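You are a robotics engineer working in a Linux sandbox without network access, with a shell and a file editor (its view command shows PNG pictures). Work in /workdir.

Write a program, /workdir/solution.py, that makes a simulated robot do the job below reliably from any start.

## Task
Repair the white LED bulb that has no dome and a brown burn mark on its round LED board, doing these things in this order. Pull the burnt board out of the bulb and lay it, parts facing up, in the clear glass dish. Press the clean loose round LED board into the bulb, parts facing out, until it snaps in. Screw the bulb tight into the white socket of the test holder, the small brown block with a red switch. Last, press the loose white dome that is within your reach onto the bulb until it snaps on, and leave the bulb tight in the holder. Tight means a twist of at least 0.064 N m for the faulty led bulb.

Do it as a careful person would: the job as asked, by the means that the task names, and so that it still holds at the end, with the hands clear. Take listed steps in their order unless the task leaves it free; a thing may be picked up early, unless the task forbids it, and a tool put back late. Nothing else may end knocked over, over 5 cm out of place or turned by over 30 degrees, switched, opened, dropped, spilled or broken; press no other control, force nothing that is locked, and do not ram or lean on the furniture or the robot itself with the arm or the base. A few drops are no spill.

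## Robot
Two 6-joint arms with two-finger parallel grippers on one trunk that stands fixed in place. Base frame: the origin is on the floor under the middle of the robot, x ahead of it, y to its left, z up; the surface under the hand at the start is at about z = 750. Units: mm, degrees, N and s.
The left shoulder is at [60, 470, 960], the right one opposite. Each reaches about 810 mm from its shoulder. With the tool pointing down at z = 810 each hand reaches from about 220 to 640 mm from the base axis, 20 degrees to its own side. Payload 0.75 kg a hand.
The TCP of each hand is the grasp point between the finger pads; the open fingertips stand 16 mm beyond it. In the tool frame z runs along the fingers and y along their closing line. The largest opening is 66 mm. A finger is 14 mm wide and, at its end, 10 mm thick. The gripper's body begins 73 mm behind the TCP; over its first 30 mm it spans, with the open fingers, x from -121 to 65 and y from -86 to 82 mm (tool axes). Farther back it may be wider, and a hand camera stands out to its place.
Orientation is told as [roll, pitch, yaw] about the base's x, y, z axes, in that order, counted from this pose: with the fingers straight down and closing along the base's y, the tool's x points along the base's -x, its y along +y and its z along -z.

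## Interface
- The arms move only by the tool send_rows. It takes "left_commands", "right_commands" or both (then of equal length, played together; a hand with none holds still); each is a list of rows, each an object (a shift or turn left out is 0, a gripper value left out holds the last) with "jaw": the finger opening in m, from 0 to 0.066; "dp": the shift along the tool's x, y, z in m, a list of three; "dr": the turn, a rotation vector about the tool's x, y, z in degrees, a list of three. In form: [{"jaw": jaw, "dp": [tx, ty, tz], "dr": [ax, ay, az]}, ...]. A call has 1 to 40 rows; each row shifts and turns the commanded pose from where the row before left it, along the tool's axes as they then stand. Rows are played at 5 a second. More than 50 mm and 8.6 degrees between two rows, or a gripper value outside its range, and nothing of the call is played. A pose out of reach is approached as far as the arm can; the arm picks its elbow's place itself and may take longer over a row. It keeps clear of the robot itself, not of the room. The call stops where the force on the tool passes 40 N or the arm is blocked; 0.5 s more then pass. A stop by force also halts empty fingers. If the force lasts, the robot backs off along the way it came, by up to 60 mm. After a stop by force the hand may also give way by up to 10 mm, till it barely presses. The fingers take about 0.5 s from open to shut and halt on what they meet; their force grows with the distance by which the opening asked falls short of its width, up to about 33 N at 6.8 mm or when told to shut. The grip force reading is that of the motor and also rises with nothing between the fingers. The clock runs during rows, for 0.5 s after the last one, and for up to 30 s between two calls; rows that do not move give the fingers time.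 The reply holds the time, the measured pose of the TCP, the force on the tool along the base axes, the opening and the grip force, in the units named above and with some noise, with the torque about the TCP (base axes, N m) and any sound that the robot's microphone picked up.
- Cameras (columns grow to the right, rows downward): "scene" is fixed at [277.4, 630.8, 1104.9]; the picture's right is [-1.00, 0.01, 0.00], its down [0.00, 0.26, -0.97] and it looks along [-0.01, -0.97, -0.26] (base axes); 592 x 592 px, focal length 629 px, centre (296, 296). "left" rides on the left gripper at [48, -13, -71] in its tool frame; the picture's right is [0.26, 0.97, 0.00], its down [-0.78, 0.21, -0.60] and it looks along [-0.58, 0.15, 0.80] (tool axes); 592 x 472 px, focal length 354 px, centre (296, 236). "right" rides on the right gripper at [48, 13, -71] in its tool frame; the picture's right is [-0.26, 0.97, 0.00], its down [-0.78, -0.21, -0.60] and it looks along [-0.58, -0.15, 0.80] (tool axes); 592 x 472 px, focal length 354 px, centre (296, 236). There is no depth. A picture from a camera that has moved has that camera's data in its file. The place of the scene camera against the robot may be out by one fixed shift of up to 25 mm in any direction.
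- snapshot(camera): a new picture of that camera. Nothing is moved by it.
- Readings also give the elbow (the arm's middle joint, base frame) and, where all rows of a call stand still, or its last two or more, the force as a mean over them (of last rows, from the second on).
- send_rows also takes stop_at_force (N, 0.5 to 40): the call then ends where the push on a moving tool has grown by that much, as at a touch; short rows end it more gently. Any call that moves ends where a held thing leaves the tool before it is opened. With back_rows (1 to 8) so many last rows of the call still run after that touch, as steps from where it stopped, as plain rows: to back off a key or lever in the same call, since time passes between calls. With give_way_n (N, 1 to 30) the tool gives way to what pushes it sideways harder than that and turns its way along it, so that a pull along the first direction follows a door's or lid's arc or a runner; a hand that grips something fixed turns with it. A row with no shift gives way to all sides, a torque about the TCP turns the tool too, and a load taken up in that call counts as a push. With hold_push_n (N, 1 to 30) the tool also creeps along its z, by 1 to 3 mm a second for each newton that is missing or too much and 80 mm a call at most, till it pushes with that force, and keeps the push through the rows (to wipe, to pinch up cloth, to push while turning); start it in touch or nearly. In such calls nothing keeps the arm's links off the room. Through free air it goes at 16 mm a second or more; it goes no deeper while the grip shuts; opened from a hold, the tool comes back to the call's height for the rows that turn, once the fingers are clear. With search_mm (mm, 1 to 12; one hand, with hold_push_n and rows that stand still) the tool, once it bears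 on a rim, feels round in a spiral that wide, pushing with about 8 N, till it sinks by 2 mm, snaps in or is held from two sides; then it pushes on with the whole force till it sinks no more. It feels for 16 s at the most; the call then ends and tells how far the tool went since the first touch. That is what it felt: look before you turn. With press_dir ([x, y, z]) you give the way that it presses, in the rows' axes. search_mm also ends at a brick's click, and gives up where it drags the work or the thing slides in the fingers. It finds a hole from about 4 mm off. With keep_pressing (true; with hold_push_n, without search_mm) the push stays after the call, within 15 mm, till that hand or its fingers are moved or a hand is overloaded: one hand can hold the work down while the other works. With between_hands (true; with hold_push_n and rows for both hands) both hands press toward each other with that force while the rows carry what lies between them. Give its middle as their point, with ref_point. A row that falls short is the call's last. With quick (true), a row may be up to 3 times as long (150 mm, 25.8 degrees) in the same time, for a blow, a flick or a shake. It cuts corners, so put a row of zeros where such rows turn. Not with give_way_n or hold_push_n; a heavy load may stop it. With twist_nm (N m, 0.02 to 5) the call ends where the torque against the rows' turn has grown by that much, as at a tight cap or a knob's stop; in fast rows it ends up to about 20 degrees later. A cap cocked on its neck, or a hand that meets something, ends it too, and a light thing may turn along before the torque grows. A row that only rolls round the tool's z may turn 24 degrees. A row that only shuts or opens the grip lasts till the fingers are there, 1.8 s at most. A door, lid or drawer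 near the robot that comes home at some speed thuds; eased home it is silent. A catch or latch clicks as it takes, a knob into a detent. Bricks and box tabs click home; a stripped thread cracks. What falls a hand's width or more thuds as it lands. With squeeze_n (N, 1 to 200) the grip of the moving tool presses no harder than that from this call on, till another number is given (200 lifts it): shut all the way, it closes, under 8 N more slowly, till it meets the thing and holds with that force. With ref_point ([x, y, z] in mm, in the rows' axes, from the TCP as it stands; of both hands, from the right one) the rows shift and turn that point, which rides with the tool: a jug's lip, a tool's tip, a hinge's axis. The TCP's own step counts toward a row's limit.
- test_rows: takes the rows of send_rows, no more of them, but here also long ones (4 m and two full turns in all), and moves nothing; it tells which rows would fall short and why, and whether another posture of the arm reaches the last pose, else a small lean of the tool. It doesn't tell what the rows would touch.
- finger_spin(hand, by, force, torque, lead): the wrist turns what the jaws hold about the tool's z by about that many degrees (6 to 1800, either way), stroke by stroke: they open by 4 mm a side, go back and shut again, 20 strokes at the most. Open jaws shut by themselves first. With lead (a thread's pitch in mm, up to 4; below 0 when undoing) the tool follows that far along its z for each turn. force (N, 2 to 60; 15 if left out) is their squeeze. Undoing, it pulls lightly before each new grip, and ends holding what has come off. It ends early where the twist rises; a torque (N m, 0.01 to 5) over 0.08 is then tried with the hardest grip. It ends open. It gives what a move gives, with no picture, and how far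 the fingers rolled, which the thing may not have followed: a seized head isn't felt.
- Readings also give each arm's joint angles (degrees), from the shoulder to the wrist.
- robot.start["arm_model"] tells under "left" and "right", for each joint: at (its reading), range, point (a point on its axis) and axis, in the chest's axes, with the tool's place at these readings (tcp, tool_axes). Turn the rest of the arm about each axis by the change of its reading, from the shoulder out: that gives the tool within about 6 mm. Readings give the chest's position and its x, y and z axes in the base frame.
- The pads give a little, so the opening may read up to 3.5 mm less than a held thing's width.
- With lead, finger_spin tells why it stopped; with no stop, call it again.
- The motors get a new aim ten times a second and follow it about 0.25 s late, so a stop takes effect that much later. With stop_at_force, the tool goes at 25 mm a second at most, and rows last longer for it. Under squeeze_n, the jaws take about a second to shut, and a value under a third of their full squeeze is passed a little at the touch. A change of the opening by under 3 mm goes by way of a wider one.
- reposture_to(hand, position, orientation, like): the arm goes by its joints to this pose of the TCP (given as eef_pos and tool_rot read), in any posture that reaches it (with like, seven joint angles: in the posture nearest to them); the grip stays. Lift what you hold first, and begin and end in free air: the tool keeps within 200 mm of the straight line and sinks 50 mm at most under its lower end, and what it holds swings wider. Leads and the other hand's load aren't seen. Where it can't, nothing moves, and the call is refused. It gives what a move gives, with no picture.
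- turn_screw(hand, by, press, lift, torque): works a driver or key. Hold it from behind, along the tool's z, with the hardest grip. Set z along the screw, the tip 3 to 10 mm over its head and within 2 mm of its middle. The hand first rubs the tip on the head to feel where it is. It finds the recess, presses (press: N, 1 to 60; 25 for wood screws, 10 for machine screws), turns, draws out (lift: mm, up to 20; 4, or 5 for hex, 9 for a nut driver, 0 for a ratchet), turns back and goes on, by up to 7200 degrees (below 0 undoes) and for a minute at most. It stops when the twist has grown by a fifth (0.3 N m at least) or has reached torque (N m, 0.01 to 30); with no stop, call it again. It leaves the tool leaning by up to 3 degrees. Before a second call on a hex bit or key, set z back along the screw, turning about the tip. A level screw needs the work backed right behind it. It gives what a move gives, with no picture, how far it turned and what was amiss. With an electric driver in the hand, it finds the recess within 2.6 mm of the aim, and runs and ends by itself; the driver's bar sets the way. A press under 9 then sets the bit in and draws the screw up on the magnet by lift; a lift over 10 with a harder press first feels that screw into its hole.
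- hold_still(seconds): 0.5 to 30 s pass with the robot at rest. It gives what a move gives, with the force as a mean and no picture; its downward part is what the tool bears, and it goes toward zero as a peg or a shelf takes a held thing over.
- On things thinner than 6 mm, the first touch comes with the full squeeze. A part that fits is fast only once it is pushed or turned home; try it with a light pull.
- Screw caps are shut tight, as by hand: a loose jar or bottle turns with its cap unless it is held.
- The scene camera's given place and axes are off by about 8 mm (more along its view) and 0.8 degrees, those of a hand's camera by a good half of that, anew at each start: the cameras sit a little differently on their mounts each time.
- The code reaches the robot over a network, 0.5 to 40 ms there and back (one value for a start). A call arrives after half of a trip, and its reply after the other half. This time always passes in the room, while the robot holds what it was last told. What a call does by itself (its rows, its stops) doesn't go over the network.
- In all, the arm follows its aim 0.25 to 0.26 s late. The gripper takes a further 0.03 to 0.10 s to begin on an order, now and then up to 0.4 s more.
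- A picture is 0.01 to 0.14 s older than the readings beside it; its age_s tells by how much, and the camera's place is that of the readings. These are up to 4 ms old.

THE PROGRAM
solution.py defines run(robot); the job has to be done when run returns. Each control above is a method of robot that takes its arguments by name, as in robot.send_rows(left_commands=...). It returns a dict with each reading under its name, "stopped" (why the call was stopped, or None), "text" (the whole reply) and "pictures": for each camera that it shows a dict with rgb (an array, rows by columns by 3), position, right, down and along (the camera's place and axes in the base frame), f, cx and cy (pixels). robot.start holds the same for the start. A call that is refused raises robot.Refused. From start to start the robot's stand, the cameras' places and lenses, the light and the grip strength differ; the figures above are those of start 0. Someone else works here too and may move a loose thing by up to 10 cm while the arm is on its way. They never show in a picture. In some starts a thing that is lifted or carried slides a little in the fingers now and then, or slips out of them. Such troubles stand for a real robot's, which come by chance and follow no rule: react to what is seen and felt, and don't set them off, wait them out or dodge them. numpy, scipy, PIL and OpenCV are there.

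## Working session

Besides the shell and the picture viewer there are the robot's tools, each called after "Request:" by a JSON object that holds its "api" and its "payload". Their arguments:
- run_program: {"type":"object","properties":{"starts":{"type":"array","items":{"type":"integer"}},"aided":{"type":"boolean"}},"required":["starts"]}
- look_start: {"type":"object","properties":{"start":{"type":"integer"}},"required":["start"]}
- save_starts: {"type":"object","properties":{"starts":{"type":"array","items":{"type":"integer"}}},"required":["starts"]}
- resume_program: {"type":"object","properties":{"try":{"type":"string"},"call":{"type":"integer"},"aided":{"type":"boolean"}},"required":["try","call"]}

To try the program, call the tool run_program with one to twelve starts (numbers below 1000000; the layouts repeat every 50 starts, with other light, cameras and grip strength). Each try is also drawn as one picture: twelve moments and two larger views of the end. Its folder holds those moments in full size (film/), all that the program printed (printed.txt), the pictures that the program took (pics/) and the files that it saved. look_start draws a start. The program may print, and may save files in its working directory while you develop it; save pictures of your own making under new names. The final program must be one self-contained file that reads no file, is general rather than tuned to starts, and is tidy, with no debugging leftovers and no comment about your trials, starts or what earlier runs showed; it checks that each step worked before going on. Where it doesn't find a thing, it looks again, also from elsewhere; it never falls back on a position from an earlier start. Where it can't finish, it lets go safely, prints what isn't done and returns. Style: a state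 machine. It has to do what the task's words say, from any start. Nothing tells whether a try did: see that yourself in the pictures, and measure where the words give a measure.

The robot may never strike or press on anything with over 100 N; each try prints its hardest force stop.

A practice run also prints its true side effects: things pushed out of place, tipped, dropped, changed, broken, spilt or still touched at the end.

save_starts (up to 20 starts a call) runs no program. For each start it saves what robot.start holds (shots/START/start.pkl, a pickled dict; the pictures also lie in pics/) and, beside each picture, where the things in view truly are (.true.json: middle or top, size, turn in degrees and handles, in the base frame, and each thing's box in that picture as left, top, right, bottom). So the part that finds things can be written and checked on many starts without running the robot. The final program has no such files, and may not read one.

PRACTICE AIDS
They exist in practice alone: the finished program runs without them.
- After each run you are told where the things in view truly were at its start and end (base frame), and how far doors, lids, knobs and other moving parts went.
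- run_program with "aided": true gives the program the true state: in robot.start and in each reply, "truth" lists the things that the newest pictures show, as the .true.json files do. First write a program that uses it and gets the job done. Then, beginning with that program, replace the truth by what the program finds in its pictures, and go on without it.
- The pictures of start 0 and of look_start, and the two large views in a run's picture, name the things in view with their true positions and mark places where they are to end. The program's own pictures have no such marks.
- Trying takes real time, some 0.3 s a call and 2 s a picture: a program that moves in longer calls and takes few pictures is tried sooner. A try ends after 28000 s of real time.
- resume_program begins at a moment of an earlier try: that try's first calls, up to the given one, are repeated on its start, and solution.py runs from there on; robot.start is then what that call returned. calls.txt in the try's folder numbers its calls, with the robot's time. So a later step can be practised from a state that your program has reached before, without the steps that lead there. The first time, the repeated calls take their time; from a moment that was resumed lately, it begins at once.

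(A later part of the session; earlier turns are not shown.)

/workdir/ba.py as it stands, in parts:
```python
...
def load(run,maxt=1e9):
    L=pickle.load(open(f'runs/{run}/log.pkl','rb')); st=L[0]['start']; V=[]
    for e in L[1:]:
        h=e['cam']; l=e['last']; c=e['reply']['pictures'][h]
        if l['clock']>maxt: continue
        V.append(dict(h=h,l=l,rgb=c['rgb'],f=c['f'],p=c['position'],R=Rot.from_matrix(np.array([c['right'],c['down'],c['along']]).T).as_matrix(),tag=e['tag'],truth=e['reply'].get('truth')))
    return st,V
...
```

Request:
{"api": "run_program", "payload": {"starts": [3012,3013,3014,3015,3016,3017,4118,4119,4120,4121,4122,4123], "aided": false}}

```text
start 3012: the program ran to its end; ended at 319 s after 320 calls; force stops 0; side effects: none; picture: runs/070_start3012/film.png
truly, at the start (base frame, mm): faulty led bulb middle [320.0, -50.0, 786.0], turned -90.0 degrees; faulty led board middle [320.0, -50.0, 827.0], turned -90.0 degrees; glass dish middle [320.0, -250.0, 763.0], turned -90.0 degrees; bulb test holder middle [497.0, 119.0, 775.0], turned -90.0 degrees; bulb diffuser middle [310.0, 70.0, 768.0], turned -90.0 degrees; bulb test switch middle [496.0, 86.0, 778.0], turned to -12.0 degrees (shut -12.0, open 12.0); new led board middle [300.0, -150.0, 757.0], turned -90.0 degrees; black crocodile clip middle [473.0, -139.0, 754.0], turned 176.0 degrees; green hook clip middle [489.0, -95.0, 753.0], turned 99.0 degrees; bulb test holder cord middle [491.0, 229.0, 767.0]; yellow hook clip middle [501.0, -93.0, 753.0], turned 96.0 degrees; red hook clip middle [515.0, -104.0, 753.0], turned 103.0 degrees; hot air wand middle [574.0, 160.0, 780.0], turned 90.0 degrees; red lead plug middle [537.0, -105.0, 754.0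], turned 104.0 degrees; usb lead socket middle [527.0, -76.0, 754.0], turned 95.0 degrees; green hook clip lead middle [571.0, -250.0, 752.0]
truly, at the end (base frame, mm): faulty led bulb middle [497.0, 150.0, 812.0], turned 174.0 degrees; faulty led board middle [322.0, -248.0, 761.0], turned -88.0 degrees; glass dish middle [320.0, -250.0, 763.0], turned -90.0 degrees; bulb test holder middle [497.0, 119.0, 775.0], turned -90.0 degrees; bulb diffuser middle [497.0, 150.0, 868.0], turned -90.0 degrees; bulb test holder cord middle [491.0, 229.0, 767.0]; red tester clip middle [534.0, -448.0, 755.0], turned -98.0 degrees; black tester clip middle [546.0, -391.0, 755.0], turned -56.0 degrees; driver chip middle [483.0, -570.0, 751.0], turned -50.0 degrees; red probe plug middle [545.0, -476.0, 754.0], turned -98.0 degrees; black probe lead middle [546.0, -481.0, 754.0]; black probe plug middle [574.0, -403.0, 754.0], turned -56.0 degrees; red probe lead middle [505.0, -588.0, 753.0]; black crocodile clip middle [473.0, -139.0, 754.0], turned 176.0 degrees; green hook clip lead middle [571.0, -250.0, 752.0]; yellow hook clip lead middle [575.0, -247.0, 752.0]
truly, parts that move: bulb test switch turns from -12 (shut) to 12 (open) degrees: -12 at the start, -12 to -12 on the way, -12 at the end

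start 3013: the program ran to its end; ended at 352 s after 346 calls; force stops 0; side effects: none; picture: runs/070_start3013/film.png
truly, at the start (base frame, mm): faulty led bulb middle [420.0, 0.0, 786.0], turned -90.0 degrees; faulty led board middle [420.0, 0.0, 827.0], turned -90.0 degrees; glass dish middle [420.0, -200.0, 763.0], turned -90.0 degrees; bulb test holder middle [597.0, 169.0, 775.0], turned -90.0 degrees; bulb diffuser middle [410.0, 120.0, 768.0], turned -90.0 degrees; new led board middle [400.0, -100.0, 757.0], turned -90.0 degrees
truly, at the end (base frame, mm): faulty led bulb middle [597.0, 200.0, 812.0], turned -34.0 degrees; faulty led board middle [424.0, -199.0, 761.0], turned -93.0 degrees; glass dish middle [420.0, -200.0, 763.0], turned -90.0 degrees; bulb test holder middle [597.0, 169.0, 775.0], turned -90.0 degrees; bulb diffuser middle [597.0, 200.0, 868.0], turned -80.0 degrees; bulb test holder cord middle [591.0, 279.0, 767.0]; driver chip middle [583.0, -520.0, 751.0], turned -50.0 degrees; red tester clip middle [634.0, -398.0, 755.0], turned -98.0 degrees; red probe lead middle [605.0, -538.0, 753.0]; black tester clip middle [646.0, -341.0, 755.0], turned -56.0 degrees; red probe plug middle [645.0, -426.0, 754.0], turned -98.0 degrees; black probe lead middle [646.0, -431.0, 754.0]
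truly, parts that move: bulb test switch turns from -12 (shut) to 12 (open) degrees: -12 at the start, -12 to -12 on the way, -12 at the end; white cupboard door turns from 0 (shut) to 100 (open) degrees: 0 at the start, 0 to 0 on the way, 0 at the end

start 3014: the program ran to its end; ended at 375 s after 378 calls; force stops 0; side effects: none; picture: runs/070_start3014/film.png
truly, at the start (base frame, mm): faulty led bulb middle [320.0, 0.0, 786.0], turned -90.0 degrees; faulty led board middle [320.0, 0.0, 827.0], turned -90.0 degrees; glass dish middle [320.0, -200.0, 763.0], turned -90.0 degrees; bulb test holder middle [497.0, 169.0, 775.0], turned -90.0 degrees; bulb test switch middle [496.0, 136.0, 778.0], turned to -12.0 degrees (shut -12.0, open 12.0); bulb diffuser middle [310.0, 120.0, 768.0], turned -90.0 degrees; bulb test holder cord middle [491.0, 279.0, 767.0]; hot air wand middle [574.0, 210.0, 780.0], turned 90.0 degrees; usb lead socket middle [527.0, -26.0, 754.0], turned 95.0 degrees; new led board middle [300.0, -100.0, 757.0], turned -90.0 degrees; green hook clip middle [489.0, -45.0, 753.0], turned 99.0 degrees; yellow hook clip middle [501.0, -43.0, 753.0], turned 96.0 degrees; red hook clip middle [515.0, -54.0, 753.0], turned 103.0 degrees; black crocodile clip middle [473.0, -89.0, 754.0], turned 176.0 degrees; red lead plug middle [537.0, -55.0, 754.0], turned 104.0 degrees; hot air hose middle [636.0, -41.0, 765.0]
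truly, at the end (base frame, mm): faulty led bulb middle [497.0, 200.0, 812.0], turned 118.0 degrees; faulty led board middle [320.0, -199.0, 761.0], turned -88.0 degrees; glass dish middle [320.0, -200.0, 763.0], turned -90.0 degrees; bulb test holder middle [497.0, 169.0, 775.0], turned -90.0 degrees; bulb diffuser middle [497.0, 200.0, 868.0], turned -70.0 degrees; bulb test holder plug middle [515.0, 352.0, 781.0], turned 0.0 degrees; bulb test holder cord middle [491.0, 279.0, 767.0]; driver chip middle [483.0, -520.0, 751.0], turned -50.0 degrees; red tester clip middle [534.0, -398.0, 755.0], turned -98.0 degrees; black tester clip middle [546.0, -341.0, 755.0], turned -56.0 degrees; red probe plug middle [545.0, -426.0, 754.0], turned -98.0 degrees; black probe lead middle [546.0, -431.0, 754.0]; red probe lead middle [505.0, -538.0, 753.0]; black probe plug middle [574.0, -353.0, 754.0], turned -56.0 degrees; bulb test switch middle [496.0, 136.0, 778.0], turned to -12.0 degrees (shut -12.0, open 12.0); red test probe middle [544.0, -554.0, 755.0], turned 97.0 degrees
truly, parts that move: bulb test switch turns from -12 (shut) to 12 (open) degrees: -12 at the start, -12 to -12 on the way, -12 at the end

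start 3015: the program ran to its end; ended at 382 s after 395 calls; force stops 0; side effects: none; picture: runs/070_start3015/film.png
truly, at the start (base frame, mm): faulty led bulb middle [420.0, 50.0, 786.0], turned -90.0 degrees; faulty led board middle [420.0, 50.0, 827.0], turned -90.0 degrees; glass dish middle [420.0, -150.0, 763.0], turned -90.0 degrees; bulb test holder middle [597.0, 220.0, 775.0], turned -90.0 degrees; new led board middle [400.0, -50.0, 757.0], turned -90.0 degrees; black crocodile clip middle [573.0, -39.0, 754.0], turned 176.0 degrees; bulb diffuser middle [410.0, 170.0, 768.0], turned -90.0 degrees; green hook clip middle [589.0, 5.0, 753.0], turned 99.0 degrees; yellow hook clip middle [601.0, 7.0, 753.0], turned 96.0 degrees; red hook clip middle [615.0, -4.0, 753.0], turned 103.0 degrees; usb lead socket middle [627.0, 24.0, 754.0], turned 95.0 degrees; red lead plug middle [637.0, -5.0, 754.0], turned 104.0 degrees; green hook clip lead middle [671.0, -150.0, 752.0]; yellow hook clip lead middle [675.0, -147.0, 752.0]; red hook clip lead middle [684.0, -149.0, 752.0]; bulb test switch middle [596.0, 186.0, 778.0], turned to -12.0 degrees (shut -12.0, open 12.0)
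truly, at the end (base frame, mm): faulty led bulb middle [597.0, 250.0, 812.0], turned 7.0 degrees; faulty led board middle [418.0, -149.0, 761.0], turned -89.0 degrees; glass dish middle [417.0, -151.0, 763.0], turned -89.0 degrees; bulb test holder middle [597.0, 220.0, 775.0], turned -90.0 degrees; bulb diffuser middle [597.0, 250.0, 868.0], turned -90.0 degrees; bulb test holder cord middle [591.0, 329.0, 767.0]; bulb test holder plug middle [615.0, 402.0, 781.0], turned 0.0 degrees; driver chip middle [583.0, -470.0, 751.0], turned -50.0 degrees; red probe lead middle [605.0, -488.0, 753.0]; bulb test switch middle [596.0, 186.0, 778.0], turned to -12.0 degrees (shut -12.0, open 12.0); red tester clip middle [634.0, -348.0, 755.0], turned -98.0 degrees; tweezers middle [579.0, -578.0, 755.0], turned 76.0 degrees; black probe lead middle [646.0, -381.0, 754.0]; red probe plug middle [645.0, -376.0, 754.0], turned -98.0 degrees; tweezer leaf middle [581.0, -591.0, 754.0], turned to -0.0 degrees (shut 0.0, open 4.0)
truly, parts that move: bulb test switch turns from -12 (shut) to 12 (open) degrees: -12 at the start, -12 to -12 on the way, -12 at the end; tweezer leaf turns from 0 (shut) to 4 (open) degrees: -0 at the start, -0 to -0 on the way, -0 at the end
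Could not screw the bulb tight: the bulb does not show in the socket.

start 3016: the program ran to its end; ended at 347 s after 367 calls; force stops 0; side effects: none; picture: runs/070_start3016/film.png
truly, at the start (base frame, mm): faulty led bulb middle [370.0, 50.0, 786.0], turned -90.0 degrees; faulty led board middle [370.0, 50.0, 827.0], turned -90.0 degrees; glass dish middle [370.0, -150.0, 763.0], turned -90.0 degrees; bulb test holder middle [547.0, 220.0, 775.0], turned -90.0 degrees; new led board middle [350.0, -50.0, 757.0], turned -90.0 degrees; black crocodile clip middle [523.0, -39.0, 754.0], turned 176.0 degrees; green hook clip middle [539.0, 5.0, 753.0], turned 99.0 degrees; yellow hook clip middle [551.0, 7.0, 753.0], turned 96.0 degrees; bulb diffuser middle [360.0, 170.0, 768.0], turned -90.0 degrees; red hook clip middle [565.0, -4.0, 753.0], turned 103.0 degrees; red lead plug middle [587.0, -5.0, 754.0], turned 104.0 degrees; usb lead socket middle [577.0, 24.0, 754.0], turned 95.0 degrees; green hook clip lead middle [621.0, -150.0, 752.0]; bulb test switch middle [546.0, 186.0, 778.0], turned to -12.0 degrees (shut -12.0, open 12.0); yellow hook clip lead middle [625.0, -147.0, 752.0]; red hook clip lead middle [634.0, -149.0, 752.0]
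truly, at the end (base frame, mm): faulty led bulb middle [547.0, 250.0, 812.0], turned 120.0 degrees; faulty led board middle [373.0, -147.0, 761.0], turned -87.0 degrees; glass dish middle [370.0, -150.0, 763.0], turned -90.0 degrees; bulb test holder middle [547.0, 220.0, 775.0], turned -90.0 degrees; bulb diffuser middle [547.0, 250.0, 868.0], turned -90.0 degrees; bulb test holder cord middle [541.0, 329.0, 767.0]; driver chip middle [533.0, -470.0, 751.0], turned -50.0 degrees; red probe lead middle [555.0, -488.0, 753.0]; red tester clip middle [584.0, -348.0, 755.0], turned -98.0 degrees; bulb test switch middle [546.0, 186.0, 778.0], turned to -12.0 degrees (shut -12.0, open 12.0); black probe lead middle [596.0, -381.0, 754.0]; red probe plug middle [595.0, -376.0, 754.0], turned -98.0 degrees; tweezers middle [529.0, -578.0, 755.0], turned 76.0 degrees; black tester clip middle [596.0, -290.0, 755.0], turned -56.0 degrees; tweezer leaf middle [531.0, -591.0, 754.0], turned to -0.0 degrees (shut 0.0, open 4.0); red test probe middle [594.0, -504.0, 755.0], turned 97.0 degrees
truly, parts that move: bulb test switch turns from -12 (shut) to 12 (open) degrees: -12 at the start, -12 to -12 on the way, -12 at the end; white cupboard door turns from 0 (shut) to 100 (open) degrees: 0 at the start, 0 to 0 on the way, 0 at the end; tweezer leaf turns from 0 (shut) to 4 (open) degrees: -0 at the start, -0 to -0 on the way, -0 at the end

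start 3017: the program ran to its end; ended at 317 s after 320 calls; force stops 0; side effects: none; picture: runs/070_start3017/film.png
truly, at the start (base frame, mm): faulty led bulb middle [370.0, 0.0, 786.0], turned -90.0 degrees; faulty led board middle [370.0, 0.0, 827.0], turned -90.0 degrees; glass dish middle [370.0, -200.0, 763.0], turned -90.0 degrees; bulb test holder middle [547.0, 169.0, 775.0], turned -90.0 degrees; new led board middle [350.0, -100.0, 757.0], turned -90.0 degrees; bulb diffuser middle [360.0, 120.0, 768.0], turned -90.0 degrees; black crocodile clip middle [523.0, -89.0, 754.0], turned 176.0 degrees; green hook clip middle [539.0, -45.0, 753.0], turned 99.0 degrees; bulb test switch middle [546.0, 136.0, 778.0], turned to -12.0 degrees (shut -12.0, open 12.0); yellow hook clip middle [551.0, -43.0, 753.0], turned 96.0 degrees; red hook clip middle [565.0, -54.0, 753.0], turned 103.0 degrees; usb lead socket middle [577.0, -26.0, 754.0], turned 95.0 degrees; red lead plug middle [587.0, -55.0, 754.0], turned 104.0 degrees
truly, at the end (base frame, mm): faulty led bulb middle [547.0, 200.0, 812.0], turned 109.0 degrees; faulty led board middle [370.0, -198.0, 761.0], turned -89.0 degrees; glass dish middle [370.0, -200.0, 763.0], turned -90.0 degrees; bulb test holder middle [547.0, 169.0, 775.0], turned -90.0 degrees; bulb diffuser middle [547.0, 200.0, 868.0], turned -90.0 degrees; bulb test holder plug middle [565.0, 352.0, 781.0], turned 0.0 degrees; bulb test holder cord middle [541.0, 279.0, 767.0]; driver chip middle [533.0, -520.0, 751.0], turned -50.0 degrees; red tester clip middle [584.0, -398.0, 755.0], turned -98.0 degrees; red probe lead middle [555.0, -538.0, 753.0]; black tester clip middle [596.0, -341.0,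 755.0], turned -56.0 degrees; red probe plug middle [595.0, -426.0, 754.0], turned -98.0 degrees; black probe lead middle [596.0, -431.0, 754.0]; bulb test switch middle [546.0, 136.0, 778.0], turned to -12.0 degrees (shut -12.0, open 12.0); black probe plug middle [624.0, -353.0, 754.0], turned -56.0 degrees; tweezers middle [529.0, -628.0, 755.0], turned 76.0 degrees
truly, parts that move: bulb test switch turns from -12 (shut) to 12 (open) degrees: -12 at the start, -12 to -12 on the way, -12 at the end

start 4118: the program ran to its end; ended at 313 s after 321 calls; force stops 0; side effects: none; picture: runs/070_start4118/film.png
truly, at the start (base frame, mm): faulty led bulb middle [320.0, -50.0, 786.0], turned -90.0 degrees; faulty led board middle [320.0, -50.0, 827.0], turned -90.0 degrees; glass dish middle [320.0, -250.0, 763.0], turned -90.0 degrees; bulb test holder middle [497.0, 119.0, 775.0], turned -90.0 degrees; bulb diffuser middle [310.0, 70.0, 768.0], turned -90.0 degrees; new led board middle [300.0, -150.0, 757.0], turned -90.0 degrees; bulb test switch middle [496.0, 86.0, 778.0], turned to -12.0 degrees (shut -12.0, open 12.0); bulb test holder cord middle [491.0, 229.0, 767.0]; black crocodile clip middle [473.0, -139.0, 754.0], turned 176.0 degrees; green hook clip middle [489.0, -95.0, 753.0], turned 99.0 degrees; hot air wand middle [574.0, 160.0, 780.0], turned 90.0 degrees; yellow hook clip middle [501.0, -93.0, 753.0], turned 96.0 degrees; bulb test holder plug middle [515.0, 302.0, 781.0], turned 0.0 degrees; red hook clip middle [515.0, -104.0, 753.0], turned 103.0 degrees; red lead plug middle [537.0, -105.0, 754.0], turned 104.0 degrees; usb lead socket middle [527.0, -76.0, 754.0], turned 95.0 degrees
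truly, at the end (base frame, mm): faulty led bulb middle [497.0, 150.0, 812.0], turned 103.0 degrees; faulty led board middle [322.0, -247.0, 761.0], turned -88.0 degrees; glass dish middle [320.0, -250.0, 763.0], turned -90.0 degrees; bulb test holder middle [497.0, 119.0, 775.0], turned -90.0 degrees; bulb test holder plug middle [515.0, 302.0, 781.0], turned 0.0 degrees; bulb diffuser middle [497.0, 150.0, 868.0], turned -91.0 degrees; bulb test holder cord middle [491.0, 229.0, 767.0]; red tester clip middle [534.0, -448.0, 755.0], turned -98.0 degrees; black tester clip middle [546.0, -391.0, 755.0], turned -56.0 degrees; driver chip middle [483.0, -570.0, 751.0], turned -50.0 degrees; red probe plug middle [545.0, -476.0, 754.0], turned -98.0 degrees; black probe lead middle [546.0, -481.0, 754.0]; black probe plug middle [574.0, -403.0, 754.0], turned -56.0 degrees; red probe lead middle [505.0, -588.0, 753.0]; black crocodile clip middle [473.0, -139.0, 754.0], turned 176.0 degrees; green hook clip lead middle [571.0, -250.0, 752.0]
truly, parts that move: bulb test switch turns from -12 (shut) to 12 (open) degrees: -12 at the start, -12 to -12 on the way, -12 at the end

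start 4119: the program ran to its end; ended at 335 s after 350 calls; force stops 0; side effects: none; picture: runs/070_start4119/film.png
truly, at the start (base frame, mm): faulty led bulb middle [420.0, 0.0, 786.0], turned -90.0 degrees; faulty led board middle [420.0, 0.0, 827.0], turned -90.0 degrees; glass dish middle [420.0, -200.0, 763.0], turned -90.0 degrees; bulb test holder middle [597.0, 170.0, 775.0], turned -90.0 degrees; bulb diffuser middle [410.0, 120.0, 768.0], turned -90.0 degrees; new led board middle [400.0, -100.0, 757.0], turned -90.0 degrees; bulb test switch middle [596.0, 136.0, 778.0], turned to -12.0 degrees (shut -12.0, open 12.0); bulb test holder cord middle [591.0, 279.0, 767.0]; black crocodile clip middle [573.0, -89.0, 754.0], turned 176.0 degrees; green hook clip middle [589.0, -45.0, 753.0], turned 99.0 degrees; bulb test holder plug middle [615.0, 352.0, 781.0], turned 0.0 degrees
truly, at the end (base frame, mm): faulty led bulb middle [597.0, 200.0, 812.0], turned 99.0 degrees; faulty led board middle [422.0, -198.0, 761.0], turned -87.0 degrees; glass dish middle [420.0, -200.0, 763.0], turned -90.0 degrees; bulb test holder middle [597.0, 170.0, 775.0], turned -90.0 degrees; bulb diffuser middle [597.0, 200.0, 868.0], turned -89.0 degrees; bulb test holder plug middle [615.0, 352.0, 781.0], turned 0.0 degrees; bulb test holder cord middle [591.0, 279.0, 767.0]; driver chip middle [583.0, -520.0, 751.0], turned -50.0 degrees; red tester clip middle [634.0, -398.0, 755.0], turned -98.0 degrees; red probe lead middle [605.0, -538.0, 753.0]; black tester clip middle [646.0, -340.0, 755.0], turned -56.0 degrees; red probe plug middle [645.0, -426.0, 754.0], turned -98.0 degrees; black probe lead middle [646.0, -431.0, 754.0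]
truly, parts that move: bulb test switch turns from -12 (shut) to 12 (open) degrees: -12 at the start, -12 to -12 on the way, -12 at the end; white cupboard door turns from 0 (shut) to 100 (open) degrees: 0 at the start, 0 to 0 on the way, 0 at the end

start 4120: the program ran to its end; ended at 350 s after 355 calls; force stops 0; side effects: none; picture: runs/070_start4120/film.png
truly, at the start (base frame, mm): faulty led bulb middle [320.0, 0.0, 786.0], turned -90.0 degrees; faulty led board middle [320.0, 0.0, 827.0], turned -90.0 degrees; glass dish middle [320.0, -200.0, 763.0], turned -90.0 degrees; bulb test holder middle [497.0, 169.0, 775.0], turned -90.0 degrees; new led board middle [300.0, -100.0, 757.0], turned -90.0 degrees; bulb diffuser middle [310.0, 120.0, 768.0], turned -90.0 degrees; black crocodile clip middle [473.0, -89.0, 754.0], turned 176.0 degrees; bulb test switch middle [496.0, 136.0, 778.0], turned to -12.0 degrees (shut -12.0, open 12.0); green hook clip middle [489.0, -45.0, 753.0], turned 99.0 degrees; yellow hook clip middle [501.0, -43.0, 753.0], turned 96.0 degrees; bulb test holder cord middle [491.0, 279.0, 767.0]; red hook clip middle [515.0, -54.0, 753.0], turned 103.0 degrees; red lead plug middle [537.0, -55.0, 754.0], turned 104.0 degrees; usb lead socket middle [527.0, -26.0, 754.0], turned 95.0 degrees; bulb test holder plug middle [515.0, 352.0, 781.0], turned 0.0 degrees; hot air wand middle [574.0, 210.0, 780.0], turned 90.0 degrees
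truly, at the end (base frame, mm): faulty led bulb middle [497.0, 200.0, 812.0], turned 125.0 degrees; faulty led board middle [324.0, -199.0, 761.0], turned -88.0 degrees; glass dish middle [320.0, -200.0, 763.0], turned -90.0 degrees; bulb test holder middle [497.0, 169.0, 775.0], turned -90.0 degrees; bulb diffuser middle [497.0, 200.0, 868.0], turned -91.0 degrees; bulb test holder plug middle [515.0, 352.0, 781.0], turned 0.0 degrees; bulb test holder cord middle [491.0, 279.0, 767.0]; driver chip middle [483.0, -520.0, 751.0], turned -50.0 degrees; red tester clip middle [534.0, -398.0, 755.0], turned -98.0 degrees; black tester clip middle [546.0, -341.0, 755.0], turned -56.0 degrees; red probe plug middle [545.0, -426.0, 754.0], turned -98.0 degrees; black probe lead middle [546.0, -431.0, 754.0]; red probe lead middle [505.0, -538.0, 753.0]; black probe plug middle [574.0, -353.0, 754.0], turned -56.0 degrees; bulb test switch middle [496.0, 136.0, 778.0], turned to -12.0 degrees (shut -12.0, open 12.0); red test probe middle [544.0, -554.0, 755.0], turned 97.0 degrees
truly, parts that move: bulb test switch turns from -12 (shut) to 12 (open) degrees: -12 at the start, -12 to -12 on the way, -12 at the end

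start 4121: the program ran to its end; ended at 345 s after 360 calls; force stops 0; side effects: none; picture: runs/070_start4121/film.png
truly, at the start (base frame, mm): faulty led bulb middle [420.0, 50.0, 786.0], turned -90.0 degrees; faulty led board middle [420.0, 50.0, 827.0], turned -90.0 degrees; glass dish middle [420.0, -150.0, 763.0], turned -90.0 degrees; bulb test holder middle [597.0, 220.0, 775.0], turned -90.0 degrees; new led board middle [400.0, -50.0, 757.0], turned -90.0 degrees; bulb diffuser middle [410.0, 170.0, 768.0], turned -90.0 degrees; black crocodile clip middle [573.0, -39.0, 754.0], turned 176.0 degrees; green hook clip middle [589.0, 5.0, 753.0], turned 99.0 degrees; yellow hook clip middle [601.0, 7.0, 753.0], turned 96.0 degrees; red hook clip middle [615.0, -4.0, 753.0], turned 103.0 degrees; red lead plug middle [637.0, -5.0, 754.0], turned 104.0 degrees; usb lead socket middle [627.0, 24.0, 754.0], turned 95.0 degrees; bulb test switch middle [596.0, 186.0, 778.0], turned to -12.0 degrees (shut -12.0, open 12.0); green hook clip lead middle [671.0, -150.0, 752.0]; yellow hook clip lead middle [675.0, -147.0, 752.0]; red hook clip lead middle [684.0, -149.0, 752.0]
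truly, at the end (base frame, mm): faulty led bulb middle [597.0, 250.0, 812.0], turned 76.0 degrees; faulty led board middle [419.0, -149.0, 761.0], turned -93.0 degrees; glass dish middle [419.0, -150.0, 763.0], turned -90.0 degrees; bulb test holder middle [597.0, 220.0, 775.0], turned -90.0 degrees; bulb diffuser middle [597.0, 250.0, 868.0], turned -90.0 degrees; bulb test holder cord middle [591.0, 329.0, 767.0]; driver chip middle [583.0, -470.0, 751.0], turned -50.0 degrees; bulb test holder plug middle [615.0, 402.0, 781.0], turned 0.0 degrees; red probe lead middle [605.0, -488.0, 753.0]; red tester clip middle [634.0, -348.0, 755.0], turned -98.0 degrees; tweezers middle [579.0, -578.0, 755.0], turned 76.0 degrees; bulb test switch middle [596.0, 186.0, 778.0], turned to -12.0 degrees (shut -12.0, open 12.0); black probe lead middle [646.0, -381.0, 754.0]; red probe plug middle [645.0, -376.0, 754.0], turned -98.0 degrees; tweezer leaf middle [581.0, -591.0, 754.0], turned to -0.0 degrees (shut 0.0, open 4.0); black tester clip middle [646.0, -290.0, 755.0], turned -56.0 degrees
truly, parts that move: bulb test switch turns from -12 (shut) to 12 (open) degrees: -12 at the start, -12 to -12 on the way, -12 at the end; white cupboard door turns from 0 (shut) to 100 (open) degrees: 0 at the start, 0 to 0 on the way, 0 at the end; tweezer leaf turns from 0 (shut) to 4 (open) degrees: -0 at the start, -0 to -0 on the way, -0 at the end

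start 4122: the program ran to its end; ended at 325 s after 329 calls; force stops 0; side effects: none; picture: runs/070_start4122/film.png
truly, at the start (base frame, mm): faulty led bulb middle [370.0, 50.0, 786.0], turned -90.0 degrees; faulty led board middle [370.0, 50.0, 827.0], turned -90.0 degrees; glass dish middle [370.0, -150.0, 763.0], turned -90.0 degrees; bulb test holder middle [547.0, 219.0, 775.0], turned -90.0 degrees; new led board middle [350.0, -50.0, 757.0], turned -90.0 degrees; bulb diffuser middle [360.0, 170.0, 768.0], turned -90.0 degrees; black crocodile clip middle [523.0, -39.0, 754.0], turned 176.0 degrees; green hook clip middle [539.0, 5.0, 753.0], turned 99.0 degrees; yellow hook clip middle [551.0, 7.0, 753.0], turned 96.0 degrees; bulb test switch middle [546.0, 186.0, 778.0], turned to -12.0 degrees (shut -12.0, open 12.0); red hook clip middle [565.0, -4.0, 753.0], turned 103.0 degrees; usb lead socket middle [577.0, 24.0, 754.0], turned 95.0 degrees; red lead plug middle [587.0, -5.0, 754.0], turned 104.0 degrees; bulb test holder cord middle [541.0, 329.0, 767.0]
truly, at the end (base frame, mm): faulty led bulb middle [547.0, 250.0, 812.0], turned 80.0 degrees; faulty led board middle [371.0, -148.0, 761.0], turned -92.0 degrees; glass dish middle [370.0, -150.0, 763.0], turned -90.0 degrees; bulb test holder middle [547.0, 219.0, 775.0], turned -90.0 degrees; bulb diffuser middle [547.0, 250.0, 868.0], turned -90.0 degrees; bulb test holder cord middle [541.0, 329.0, 767.0]; driver chip middle [533.0, -470.0, 751.0], turned -50.0 degrees; red probe lead middle [555.0, -488.0, 753.0]; red tester clip middle [584.0, -348.0, 755.0], turned -98.0 degrees; bulb test switch middle [546.0, 186.0, 778.0], turned to -12.0 degrees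 (shut -12.0, open 12.0); black probe lead middle [596.0, -381.0, 754.0]; red probe plug middle [595.0, -376.0, 754.0], turned -98.0 degrees; tweezers middle [529.0, -578.0, 755.0], turned 76.0 degrees; tweezer leaf middle [531.0, -591.0, 754.0], turned to -0.0 degrees (shut 0.0, open 4.0); black tester clip middle [596.0, -291.0, 755.0], turned -56.0 degrees; red test probe middle [594.0, -504.0, 755.0], turned 97.0 degrees
truly, parts that move: bulb test switch turns from -12 (shut) to 12 (open) degrees: -12 at the start, -12 to -12 on the way, -12 at the end; tweezer leaf turns from 0 (shut) to 4 (open) degrees: -0 at the start, -0 to -0 on the way, -0 at the end; white cupboard door turns from 0 (shut) to 100 (open) degrees: 0 at the start, 0 to 0 on the way, 0 at the end

start 4123: the program ran to its end; ended at 337 s after 338 calls; force stops 0; side effects: none; picture: runs/070_start4123/film.png
truly, at the start (base frame, mm): faulty led bulb middle [370.0, 0.0, 786.0], turned -90.0 degrees; faulty led board middle [370.0, 0.0, 827.0], turned -90.0 degrees; glass dish middle [370.0, -200.0, 763.0], turned -90.0 degrees; bulb test holder middle [547.0, 170.0, 775.0], turned -90.0 degrees; bulb diffuser middle [360.0, 120.0, 768.0], turned -90.0 degrees; new led board middle [350.0, -100.0, 757.0], turned -90.0 degrees; bulb test switch middle [546.0, 136.0, 778.0], turned to -12.0 degrees (shut -12.0, open 12.0); bulb test holder cord middle [541.0, 279.0, 767.0]; black crocodile clip middle [523.0, -89.0, 754.0], turned 176.0 degrees; hot air wand middle [624.0, 210.0, 780.0], turned 90.0 degrees; green hook clip middle [539.0, -45.0, 753.0], turned 99.0 degrees; bulb test holder plug middle [565.0, 352.0, 781.0], turned 0.0 degrees; yellow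 hook clip middle [551.0, -43.0, 753.0], turned 96.0 degrees; usb lead socket middle [577.0, -26.0, 754.0], turned 95.0 degrees; red hook clip middle [565.0, -54.0, 753.0], turned 103.0 degrees; red lead plug middle [587.0, -55.0, 754.0], turned 104.0 degrees
truly, at the end (base frame, mm): faulty led bulb middle [547.0, 200.0, 812.0], turned 53.0 degrees; faulty led board middle [375.0, -197.0, 761.0], turned -88.0 degrees; glass dish middle [370.0, -200.0, 763.0], turned -90.0 degrees; bulb test holder middle [547.0, 170.0, 775.0], turned -90.0 degrees; bulb diffuser middle [547.0, 200.0, 868.0], turned -90.0 degrees; bulb test holder plug middle [565.0, 352.0, 781.0], turned 0.0 degrees; bulb test holder cord middle [541.0, 279.0, 767.0]; driver chip middle [533.0, -520.0, 751.0], turned -50.0 degrees; red tester clip middle [584.0, -398.0, 755.0], turned -98.0 degrees; red probe lead middle [555.0, -538.0, 753.0]; black tester clip middle [596.0, -340.0, 755.0], turned -56.0 degrees; red probe plug middle [595.0, -426.0, 754.0], turned -98.0 degrees; black probe lead middle [596.0, -431.0, 754.0]; bulb test switch middle [546.0, 136.0, 778.0], turned to -12.0 degrees (shut -12.0, open 12.0); black probe plug middle [624.0, -352.0, 754.0], turned -56.0 degrees; tweezers middle [529.0, -628.0, 755.0], turned 76.0 degrees
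truly, parts that move: bulb test switch turns from -12 (shut) to 12 (open) degrees: -12 at the start, -12 to -12 on the way, -12 at the end; white cupboard door turns from 0 (shut) to 100 (open) degrees: 0 at the start, 0 to 0 on the way, 0 at the end
```

View /workdir/runs/070_start3015/film.png

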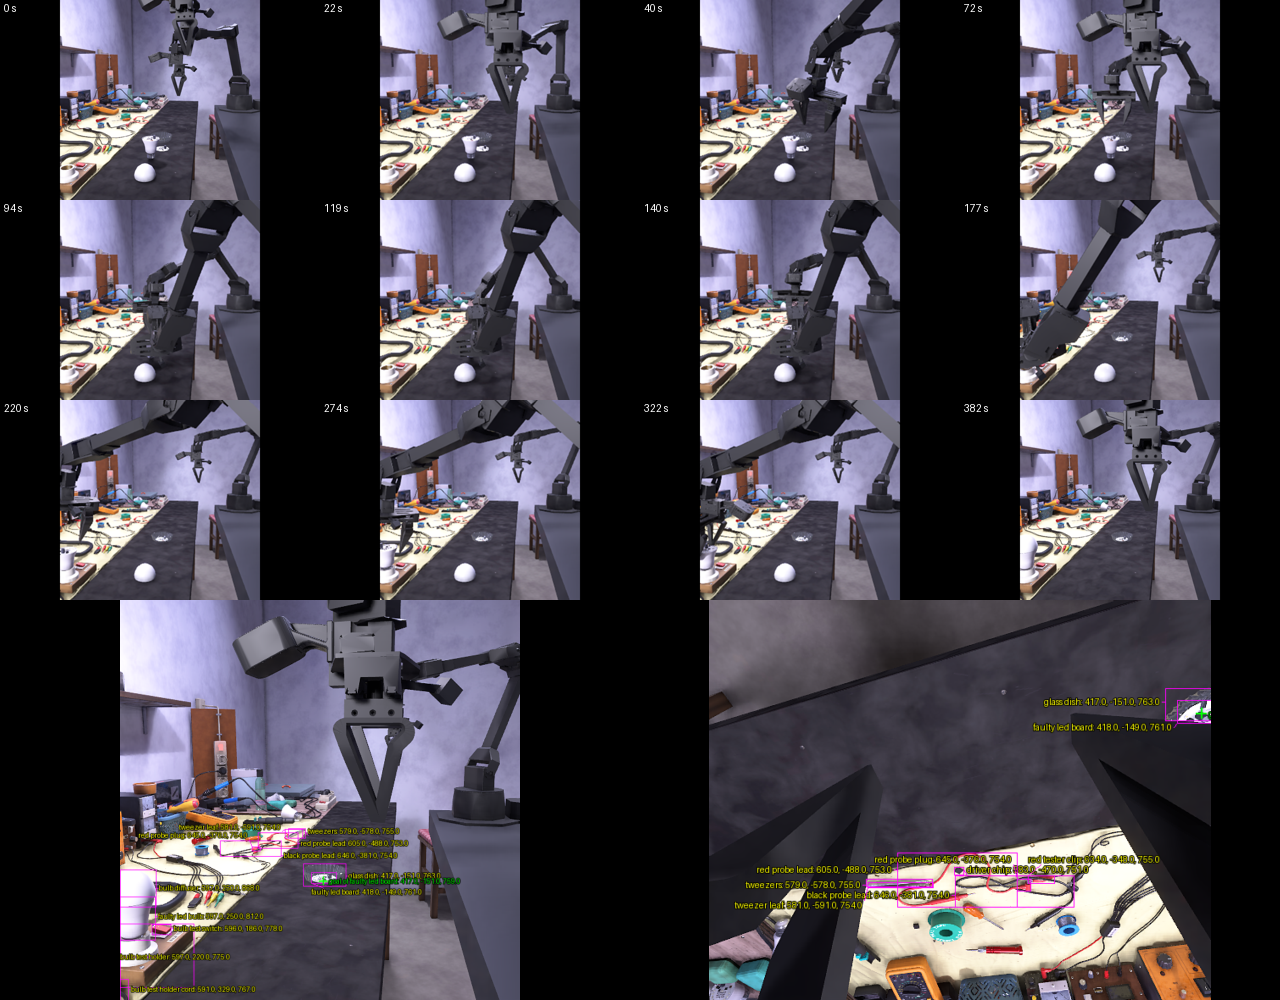

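```bash
cd /workdir; cp solution.py solution_v2.py; ls runs/070_start3015; ls runs/070_start3015/pics | tr '\n' ' '; echo; head -5 runs/070_start3015/calls.txt | cut -c1-400; for d in runs/070_*; do echo $d $(grep -o -i "heard[^;|]*" $d/calls.txt | cut -c1-50 | tr '\n' '|') $(cat $d/printed.txt); done; cat dev/off.py | head -60
```

```text
calls.txt
film
film.png
pics
printed.txt
solution.py
000_left.json 000_left.png 000_right.json 000_right.png 000_scene.json 000_scene.png 004_right.json 004_right.png 008_right.json 008_right.png 011_right.json 011_right.png 014_right.json 014_right.png 018_right.json 018_right.png 021_right.json 021_right.png 026_right.json 026_right.png 029_right.json 029_right.png 033_right.json 033_right.png 036_right.json 036_right.png 041_left.json 041_left.png 044_left.json 044_left.png 047_left.json 047_left.png 051_left.json 051_left.png 054_left.json 054_left.png 058_left.json 058_left.png 062_left.json 062_left.png 066_left.json 066_left.png 069_left.json 069_left.png 073_left.json 073_left.png 079_left.json 079_left.png 084_right.json 084_right.png 092_right.json 092_right.png 097_right.json 097_right.png 101_right.json 101_right.png 103_right.json 103_right.png 123_right.json 123_right.png 126_right.json 126_right.png 133_right.json 133_right.png 151_right.json 151_right.png 155_right.json 155_right.png 158_right.json 158_right.png 171_right.json 171_right.png 180_right.json 180_right.png 200_right.json 200_right.png 235_left.json 235_left.png 246_left.json 246_left.png 257_left.json 257_left.png 261_left.json 261_left.png 267_left.json 267_left.png 289_left.json 289_left.png 294_left.json 294_left.png 299_left.json 299_left.png 314_left.json 314_left.png 326_left.json 326_left.png 336_left.json 336_left.png 346_left.json 346_left.png 356_left.json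 356_left.png 369_left.json 369_left.png 379_left.json 379_left.png 384_left.json 384_left.png 390_left.json 390_left.png 409_left.json 409_left.png 417_left.json 417_left.png 433_left.json 433_left.png 
1 1.6 s reposture_to
2 2.6 s reposture_to
3 3.3 s send_rows
4 3.3 s snapshot
5 4.6 s reposture_to
runs/070_start3012
runs/070_start3013
runs/070_start3014
runs/070_start3015 Could not screw the bulb tight: the bulb does not show in the socket.
runs/070_start3016
runs/070_start3017
runs/070_start4118
runs/070_start4119
runs/070_start4120
runs/070_start4121
runs/070_start4122
runs/070_start4123
# offline helpers
import pickle, glob, time, sys
import numpy as np
np.set_printoptions(precision=2, suppress=True, linewidth=220)
src=''.join(open(f).read() for f in sorted(glob.glob('/workdir/src/[a-z]_*.py')))
open('/tmp/lib.py','w').write(src)
sys.path.insert(0,'/tmp')
from lib import *
class Fake:
    class Refused(Exception): pass
    def __init__(s,run):
        s.d=pickle.load(open(glob.glob(f'/workdir/runs/{run}*/log.pkl')[0],'rb')); s.start=s.d['start']; s.log=s.d['log']; s.cur=None
    def snapshot(s,camera): return s.cur
def load(run):
    f=Fake(run); rig=Rig(f); A={h:Arm(rig,h) for h in('left','right')}; views=[]
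    T={t['name']:t for t in f.start.get('truth',[])}
    for n,k,r in f.log:
        T.update({t['name']:t for t in r.get('truth',[])})
        if n=='snapshot':
            if k['camera']=='scene': continue
            f.cur=r; v=A[k['camera']].look(); v.truth={t['name']:t for t in r.get('truth',[])}; views.append(v)
        elif 'left_eef_pos' in r: rig.readings=r
    return f,A,views,T
class FArm:
    pass
def loadv(run):
    d=pickle.load(open(glob.glob(f'/workdir/runs/{run}*/views.pkl')[0],'rb')); V=[]
    for x in d['views']:
        a=FArm(); a.mount=Pose(*x['mount']); a.hand=x['hand']
        v=View(x['rgb'],x['f'],x['centre'],Pose(*x['camera']),a,x['joints'],x['width']); v.name=x.get('name'); V.append(v)
    return d,V
def rect(v,c,half,res,R=np.eye(3)):
    g=np.arange(-half,half,res)+res/2
    P=c+(g[None,:,None]*R[:,0]-g[:,None,None]*R[:,1])
    m=v.project(P).astype(np.float32)
    return cv2.remap(v.rgb,m[...,0],m[...,1],cv2.INTER_CUBIC)
def sheet(ims,cols,name='v/m.png'):
    ims=list(ims)
    while len(ims)%cols: ims.append(ims[0]*0)
    cv2.imwrite('/workdir/'+name,np.vstack([np.hstack(ims[i:i+cols]) for i in range(0,len(ims),cols)])[...,::-1])
def grid(im,half,res,step=5):
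    im=im.copy(); n=im.shape[0]
    for k in range(-int(half//step),int(half//step)+1):
        p=int(round(n/2+k*step/res)); col=(255,0,0) if k==0 else (0,200,0)
        if 0<=p<n: im[p,::3]=col; im[::3,p]=col
    return im
def zoom(v,c,half,size,curves=(),gamma=1):
    u=v.project(c); s=size/(2*half); o=np.round(u-half).astype(int)
    im=cv2.warpAffine(v.rgb,np.array([[s,0,(-o[0]+.5)*s-.5],[0,s,(-o[1]+.5)*s-.5]]),(size,size),flags=cv2.INTER_CUBIC)
    im=(255*(im/255.)**gamma).astype(np.uint8)
    for P in curves:
        for p in (v.project(P)-o+.5)*s-.5: cv2.circle(im,tuple(np.round(p).astype(int)),1,(255,0,0),-1)
    return im
def looks(run):
    """views of a run by my call number"""
    d=glob.glob(f'/workdir/runs/{run}*')[0]; L=pickle.load(open(d+'/looks.pkl','rb'))
    fs=sorted(glob.glob(d+'/pics/*.png'),key=lambda f:int(f.split('/')[-1].split('_')[0])); fs=[f for f in fs if not f.split('/')[-1].startswith('000')][-len(L):]
    V={}
    for x,f in zip(L,fs):
        a=FArm(); a.mount=Pose(*x['mount']); a.hand=x['hand']
```

```bash
cd /workdir && python - <<'EOF'
import cv2,numpy as np
d='runs/070_start3015/pics/'
ns=['079','235','246','257','261','267','289','294','299']
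ims=[]
for n in ns:
    im=cv2.imread(d+n+'_left.png'); im=cv2.resize(im,None,fx=.72,fy=.72,interpolation=cv2.INTER_AREA); cv2.putText(im,n,(5,20),0,.7,(0,255,255),2); ims.append(im)
cv2.imwrite('v/m.png',np.vstack([np.hstack(ims[i:i+3]) for i in (0,3,6)]))
EOF
sed -n 195,275p runs/070_start3015/calls.txt | tr '\n' ';'
```

```text
195 179.7 s send_rows;196 180.4 s send_rows;197 181.2 s send_rows;198 181.9 s send_rows;199 182.6 s send_rows;200 184.7 s send_rows;201 186.6 s send_rows;202 188.2 s reposture_to;203 190.1 s reposture_to;204 191.9 s reposture_to;205 192.8 s reposture_to;206 194.1 s send_rows;207 194.8 s send_rows;208 194.8 s snapshot;209 195.7 s send_rows;210 196.4 s send_rows;211 197.9 s send_rows;212 198.6 s send_rows;213 199.5 s send_rows;214 200.8 s send_rows;215 204.1 s send_rows;216 205.4 s send_rows;217 206.2 s send_rows;218 206.2 s snapshot;219 206.9 s send_rows;220 207.7 s reposture_to;221 208.4 s send_rows;222 210.2 s send_rows;223 212.0 s reposture_to;224 213.9 s reposture_to;225 216.1 s reposture_to;226 217.4 s send_rows;227 218.1 s send_rows;228 218.1 s snapshot;229 219.2 s send_rows;230 219.9 s send_rows;231 219.9 s snapshot;232 221.1 s send_rows;233 221.9 s send_rows;234 223.6 s send_rows;235 225.2 s send_rows;236 225.9 s send_rows;237 225.9 s snapshot;238 227.1 s send_rows;239 227.8 s send_rows;240 228.5 s send_rows;241 229.2 s send_rows;242 230.0 s send_rows;243 231.5 s send_rows;244 232.2 s send_rows;245 232.9 s send_rows;246 233.7 s send_rows;247 234.4 s send_rows;248 236.1 s send_rows;249 237.6 s send_rows;250 238.3 s send_rows;251 239.1 s send_rows;252 239.8 s send_rows;253 240.5 s send_rows;254 241.2 s send_rows;255 242.0 s send_rows;256 242.7 s send_rows;257 243.4 s send_rows;258 243.4 s snapshot;259 244.4 s send_rows;260 245.1 s send_rows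;261 245.8 s send_rows;262 245.8 s snapshot;263 246.6 s send_rows;264 247.3 s send_rows;265 248.0 s send_rows;266 248.8 s send_rows;267 248.8 s snapshot;268 249.5 s send_rows;269 250.2 s send_rows;270 251.0 s send_rows;271 251.7 s send_rows;272 252.4 s send_rows;273 253.1 s send_rows;274 253.8 s send_rows;275 254.6 s send_rows;
```

View /workdir/v/m.png

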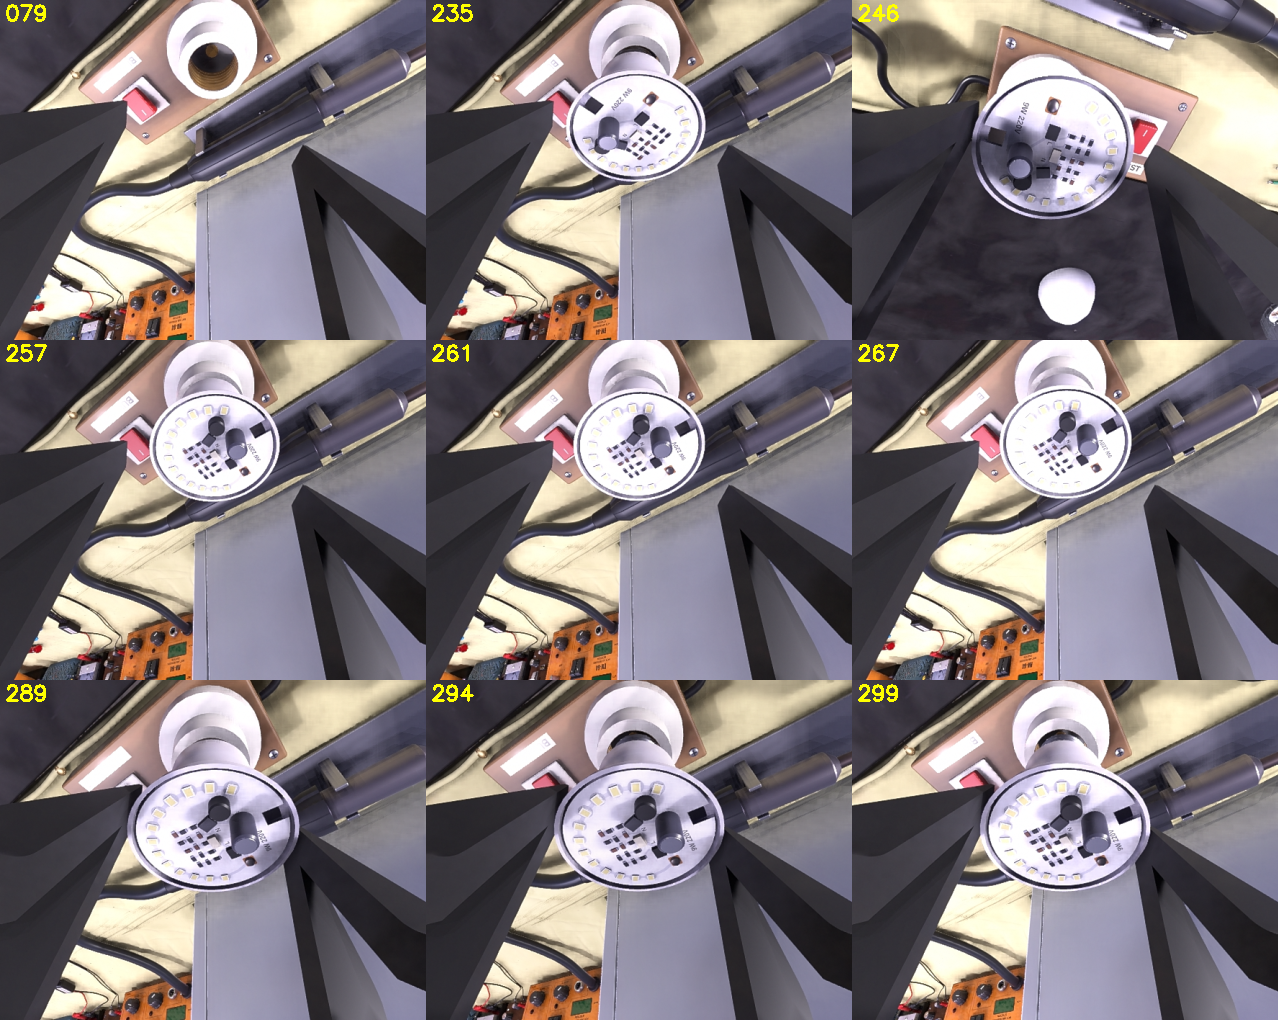

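```bash
cd /workdir && cat > /tmp/sheet.py <<'EOF'
import cv2,numpy as np,glob,sys,json
rows=[]
for d in sorted(glob.glob(f'runs/{sys.argv[1]}_*')):
    fs=sorted(glob.glob(d+'/pics/*.png'),key=lambda f:int(f.split('/')[-1].split('_')[0]))
    L=[f for f in fs if 'left' in f]; R=[f for f in fs if 'right' in f]
    # after the dish: the right picture that is highest over the dish
    def z(f): return json.load(open(f[:-4]+'.json'))['position']
    dish=max(R[14:-3],key=lambda f:z(f)[2] if z(f)[1]<-60 else 0)
    tight=[f for f in L if z(f)[0]>z(L[-1])[0]-60 ]
    k=max(i for i,f in enumerate(L) if z(f)[0]<z(L[-1])[0]-70 and i>11)
    while z(L[k])[0]<z(L[-1])[0]-70 and k>0: k-=1
    film=sorted(glob.glob(d+'/film/*'))
    ims=[]
    for f in (dish,L[k],L[-1]):
        im=cv2.imread(f)[0:330,130:460]; ims.append(cv2.resize(im,(210,210),interpolation=cv2.INTER_AREA))
    cv2.putText(ims[0],d[-4:],(3,18),0,.6,(0,255,255),2)
    rows.append(np.hstack(ims))
cv2.imwrite('v/m.png',np.vstack([np.hstack(rows[i:i+2]) for i in range(0,len(rows),2)]))
EOF
python /tmp/sheet.py 070
```

```text
(no output)
```

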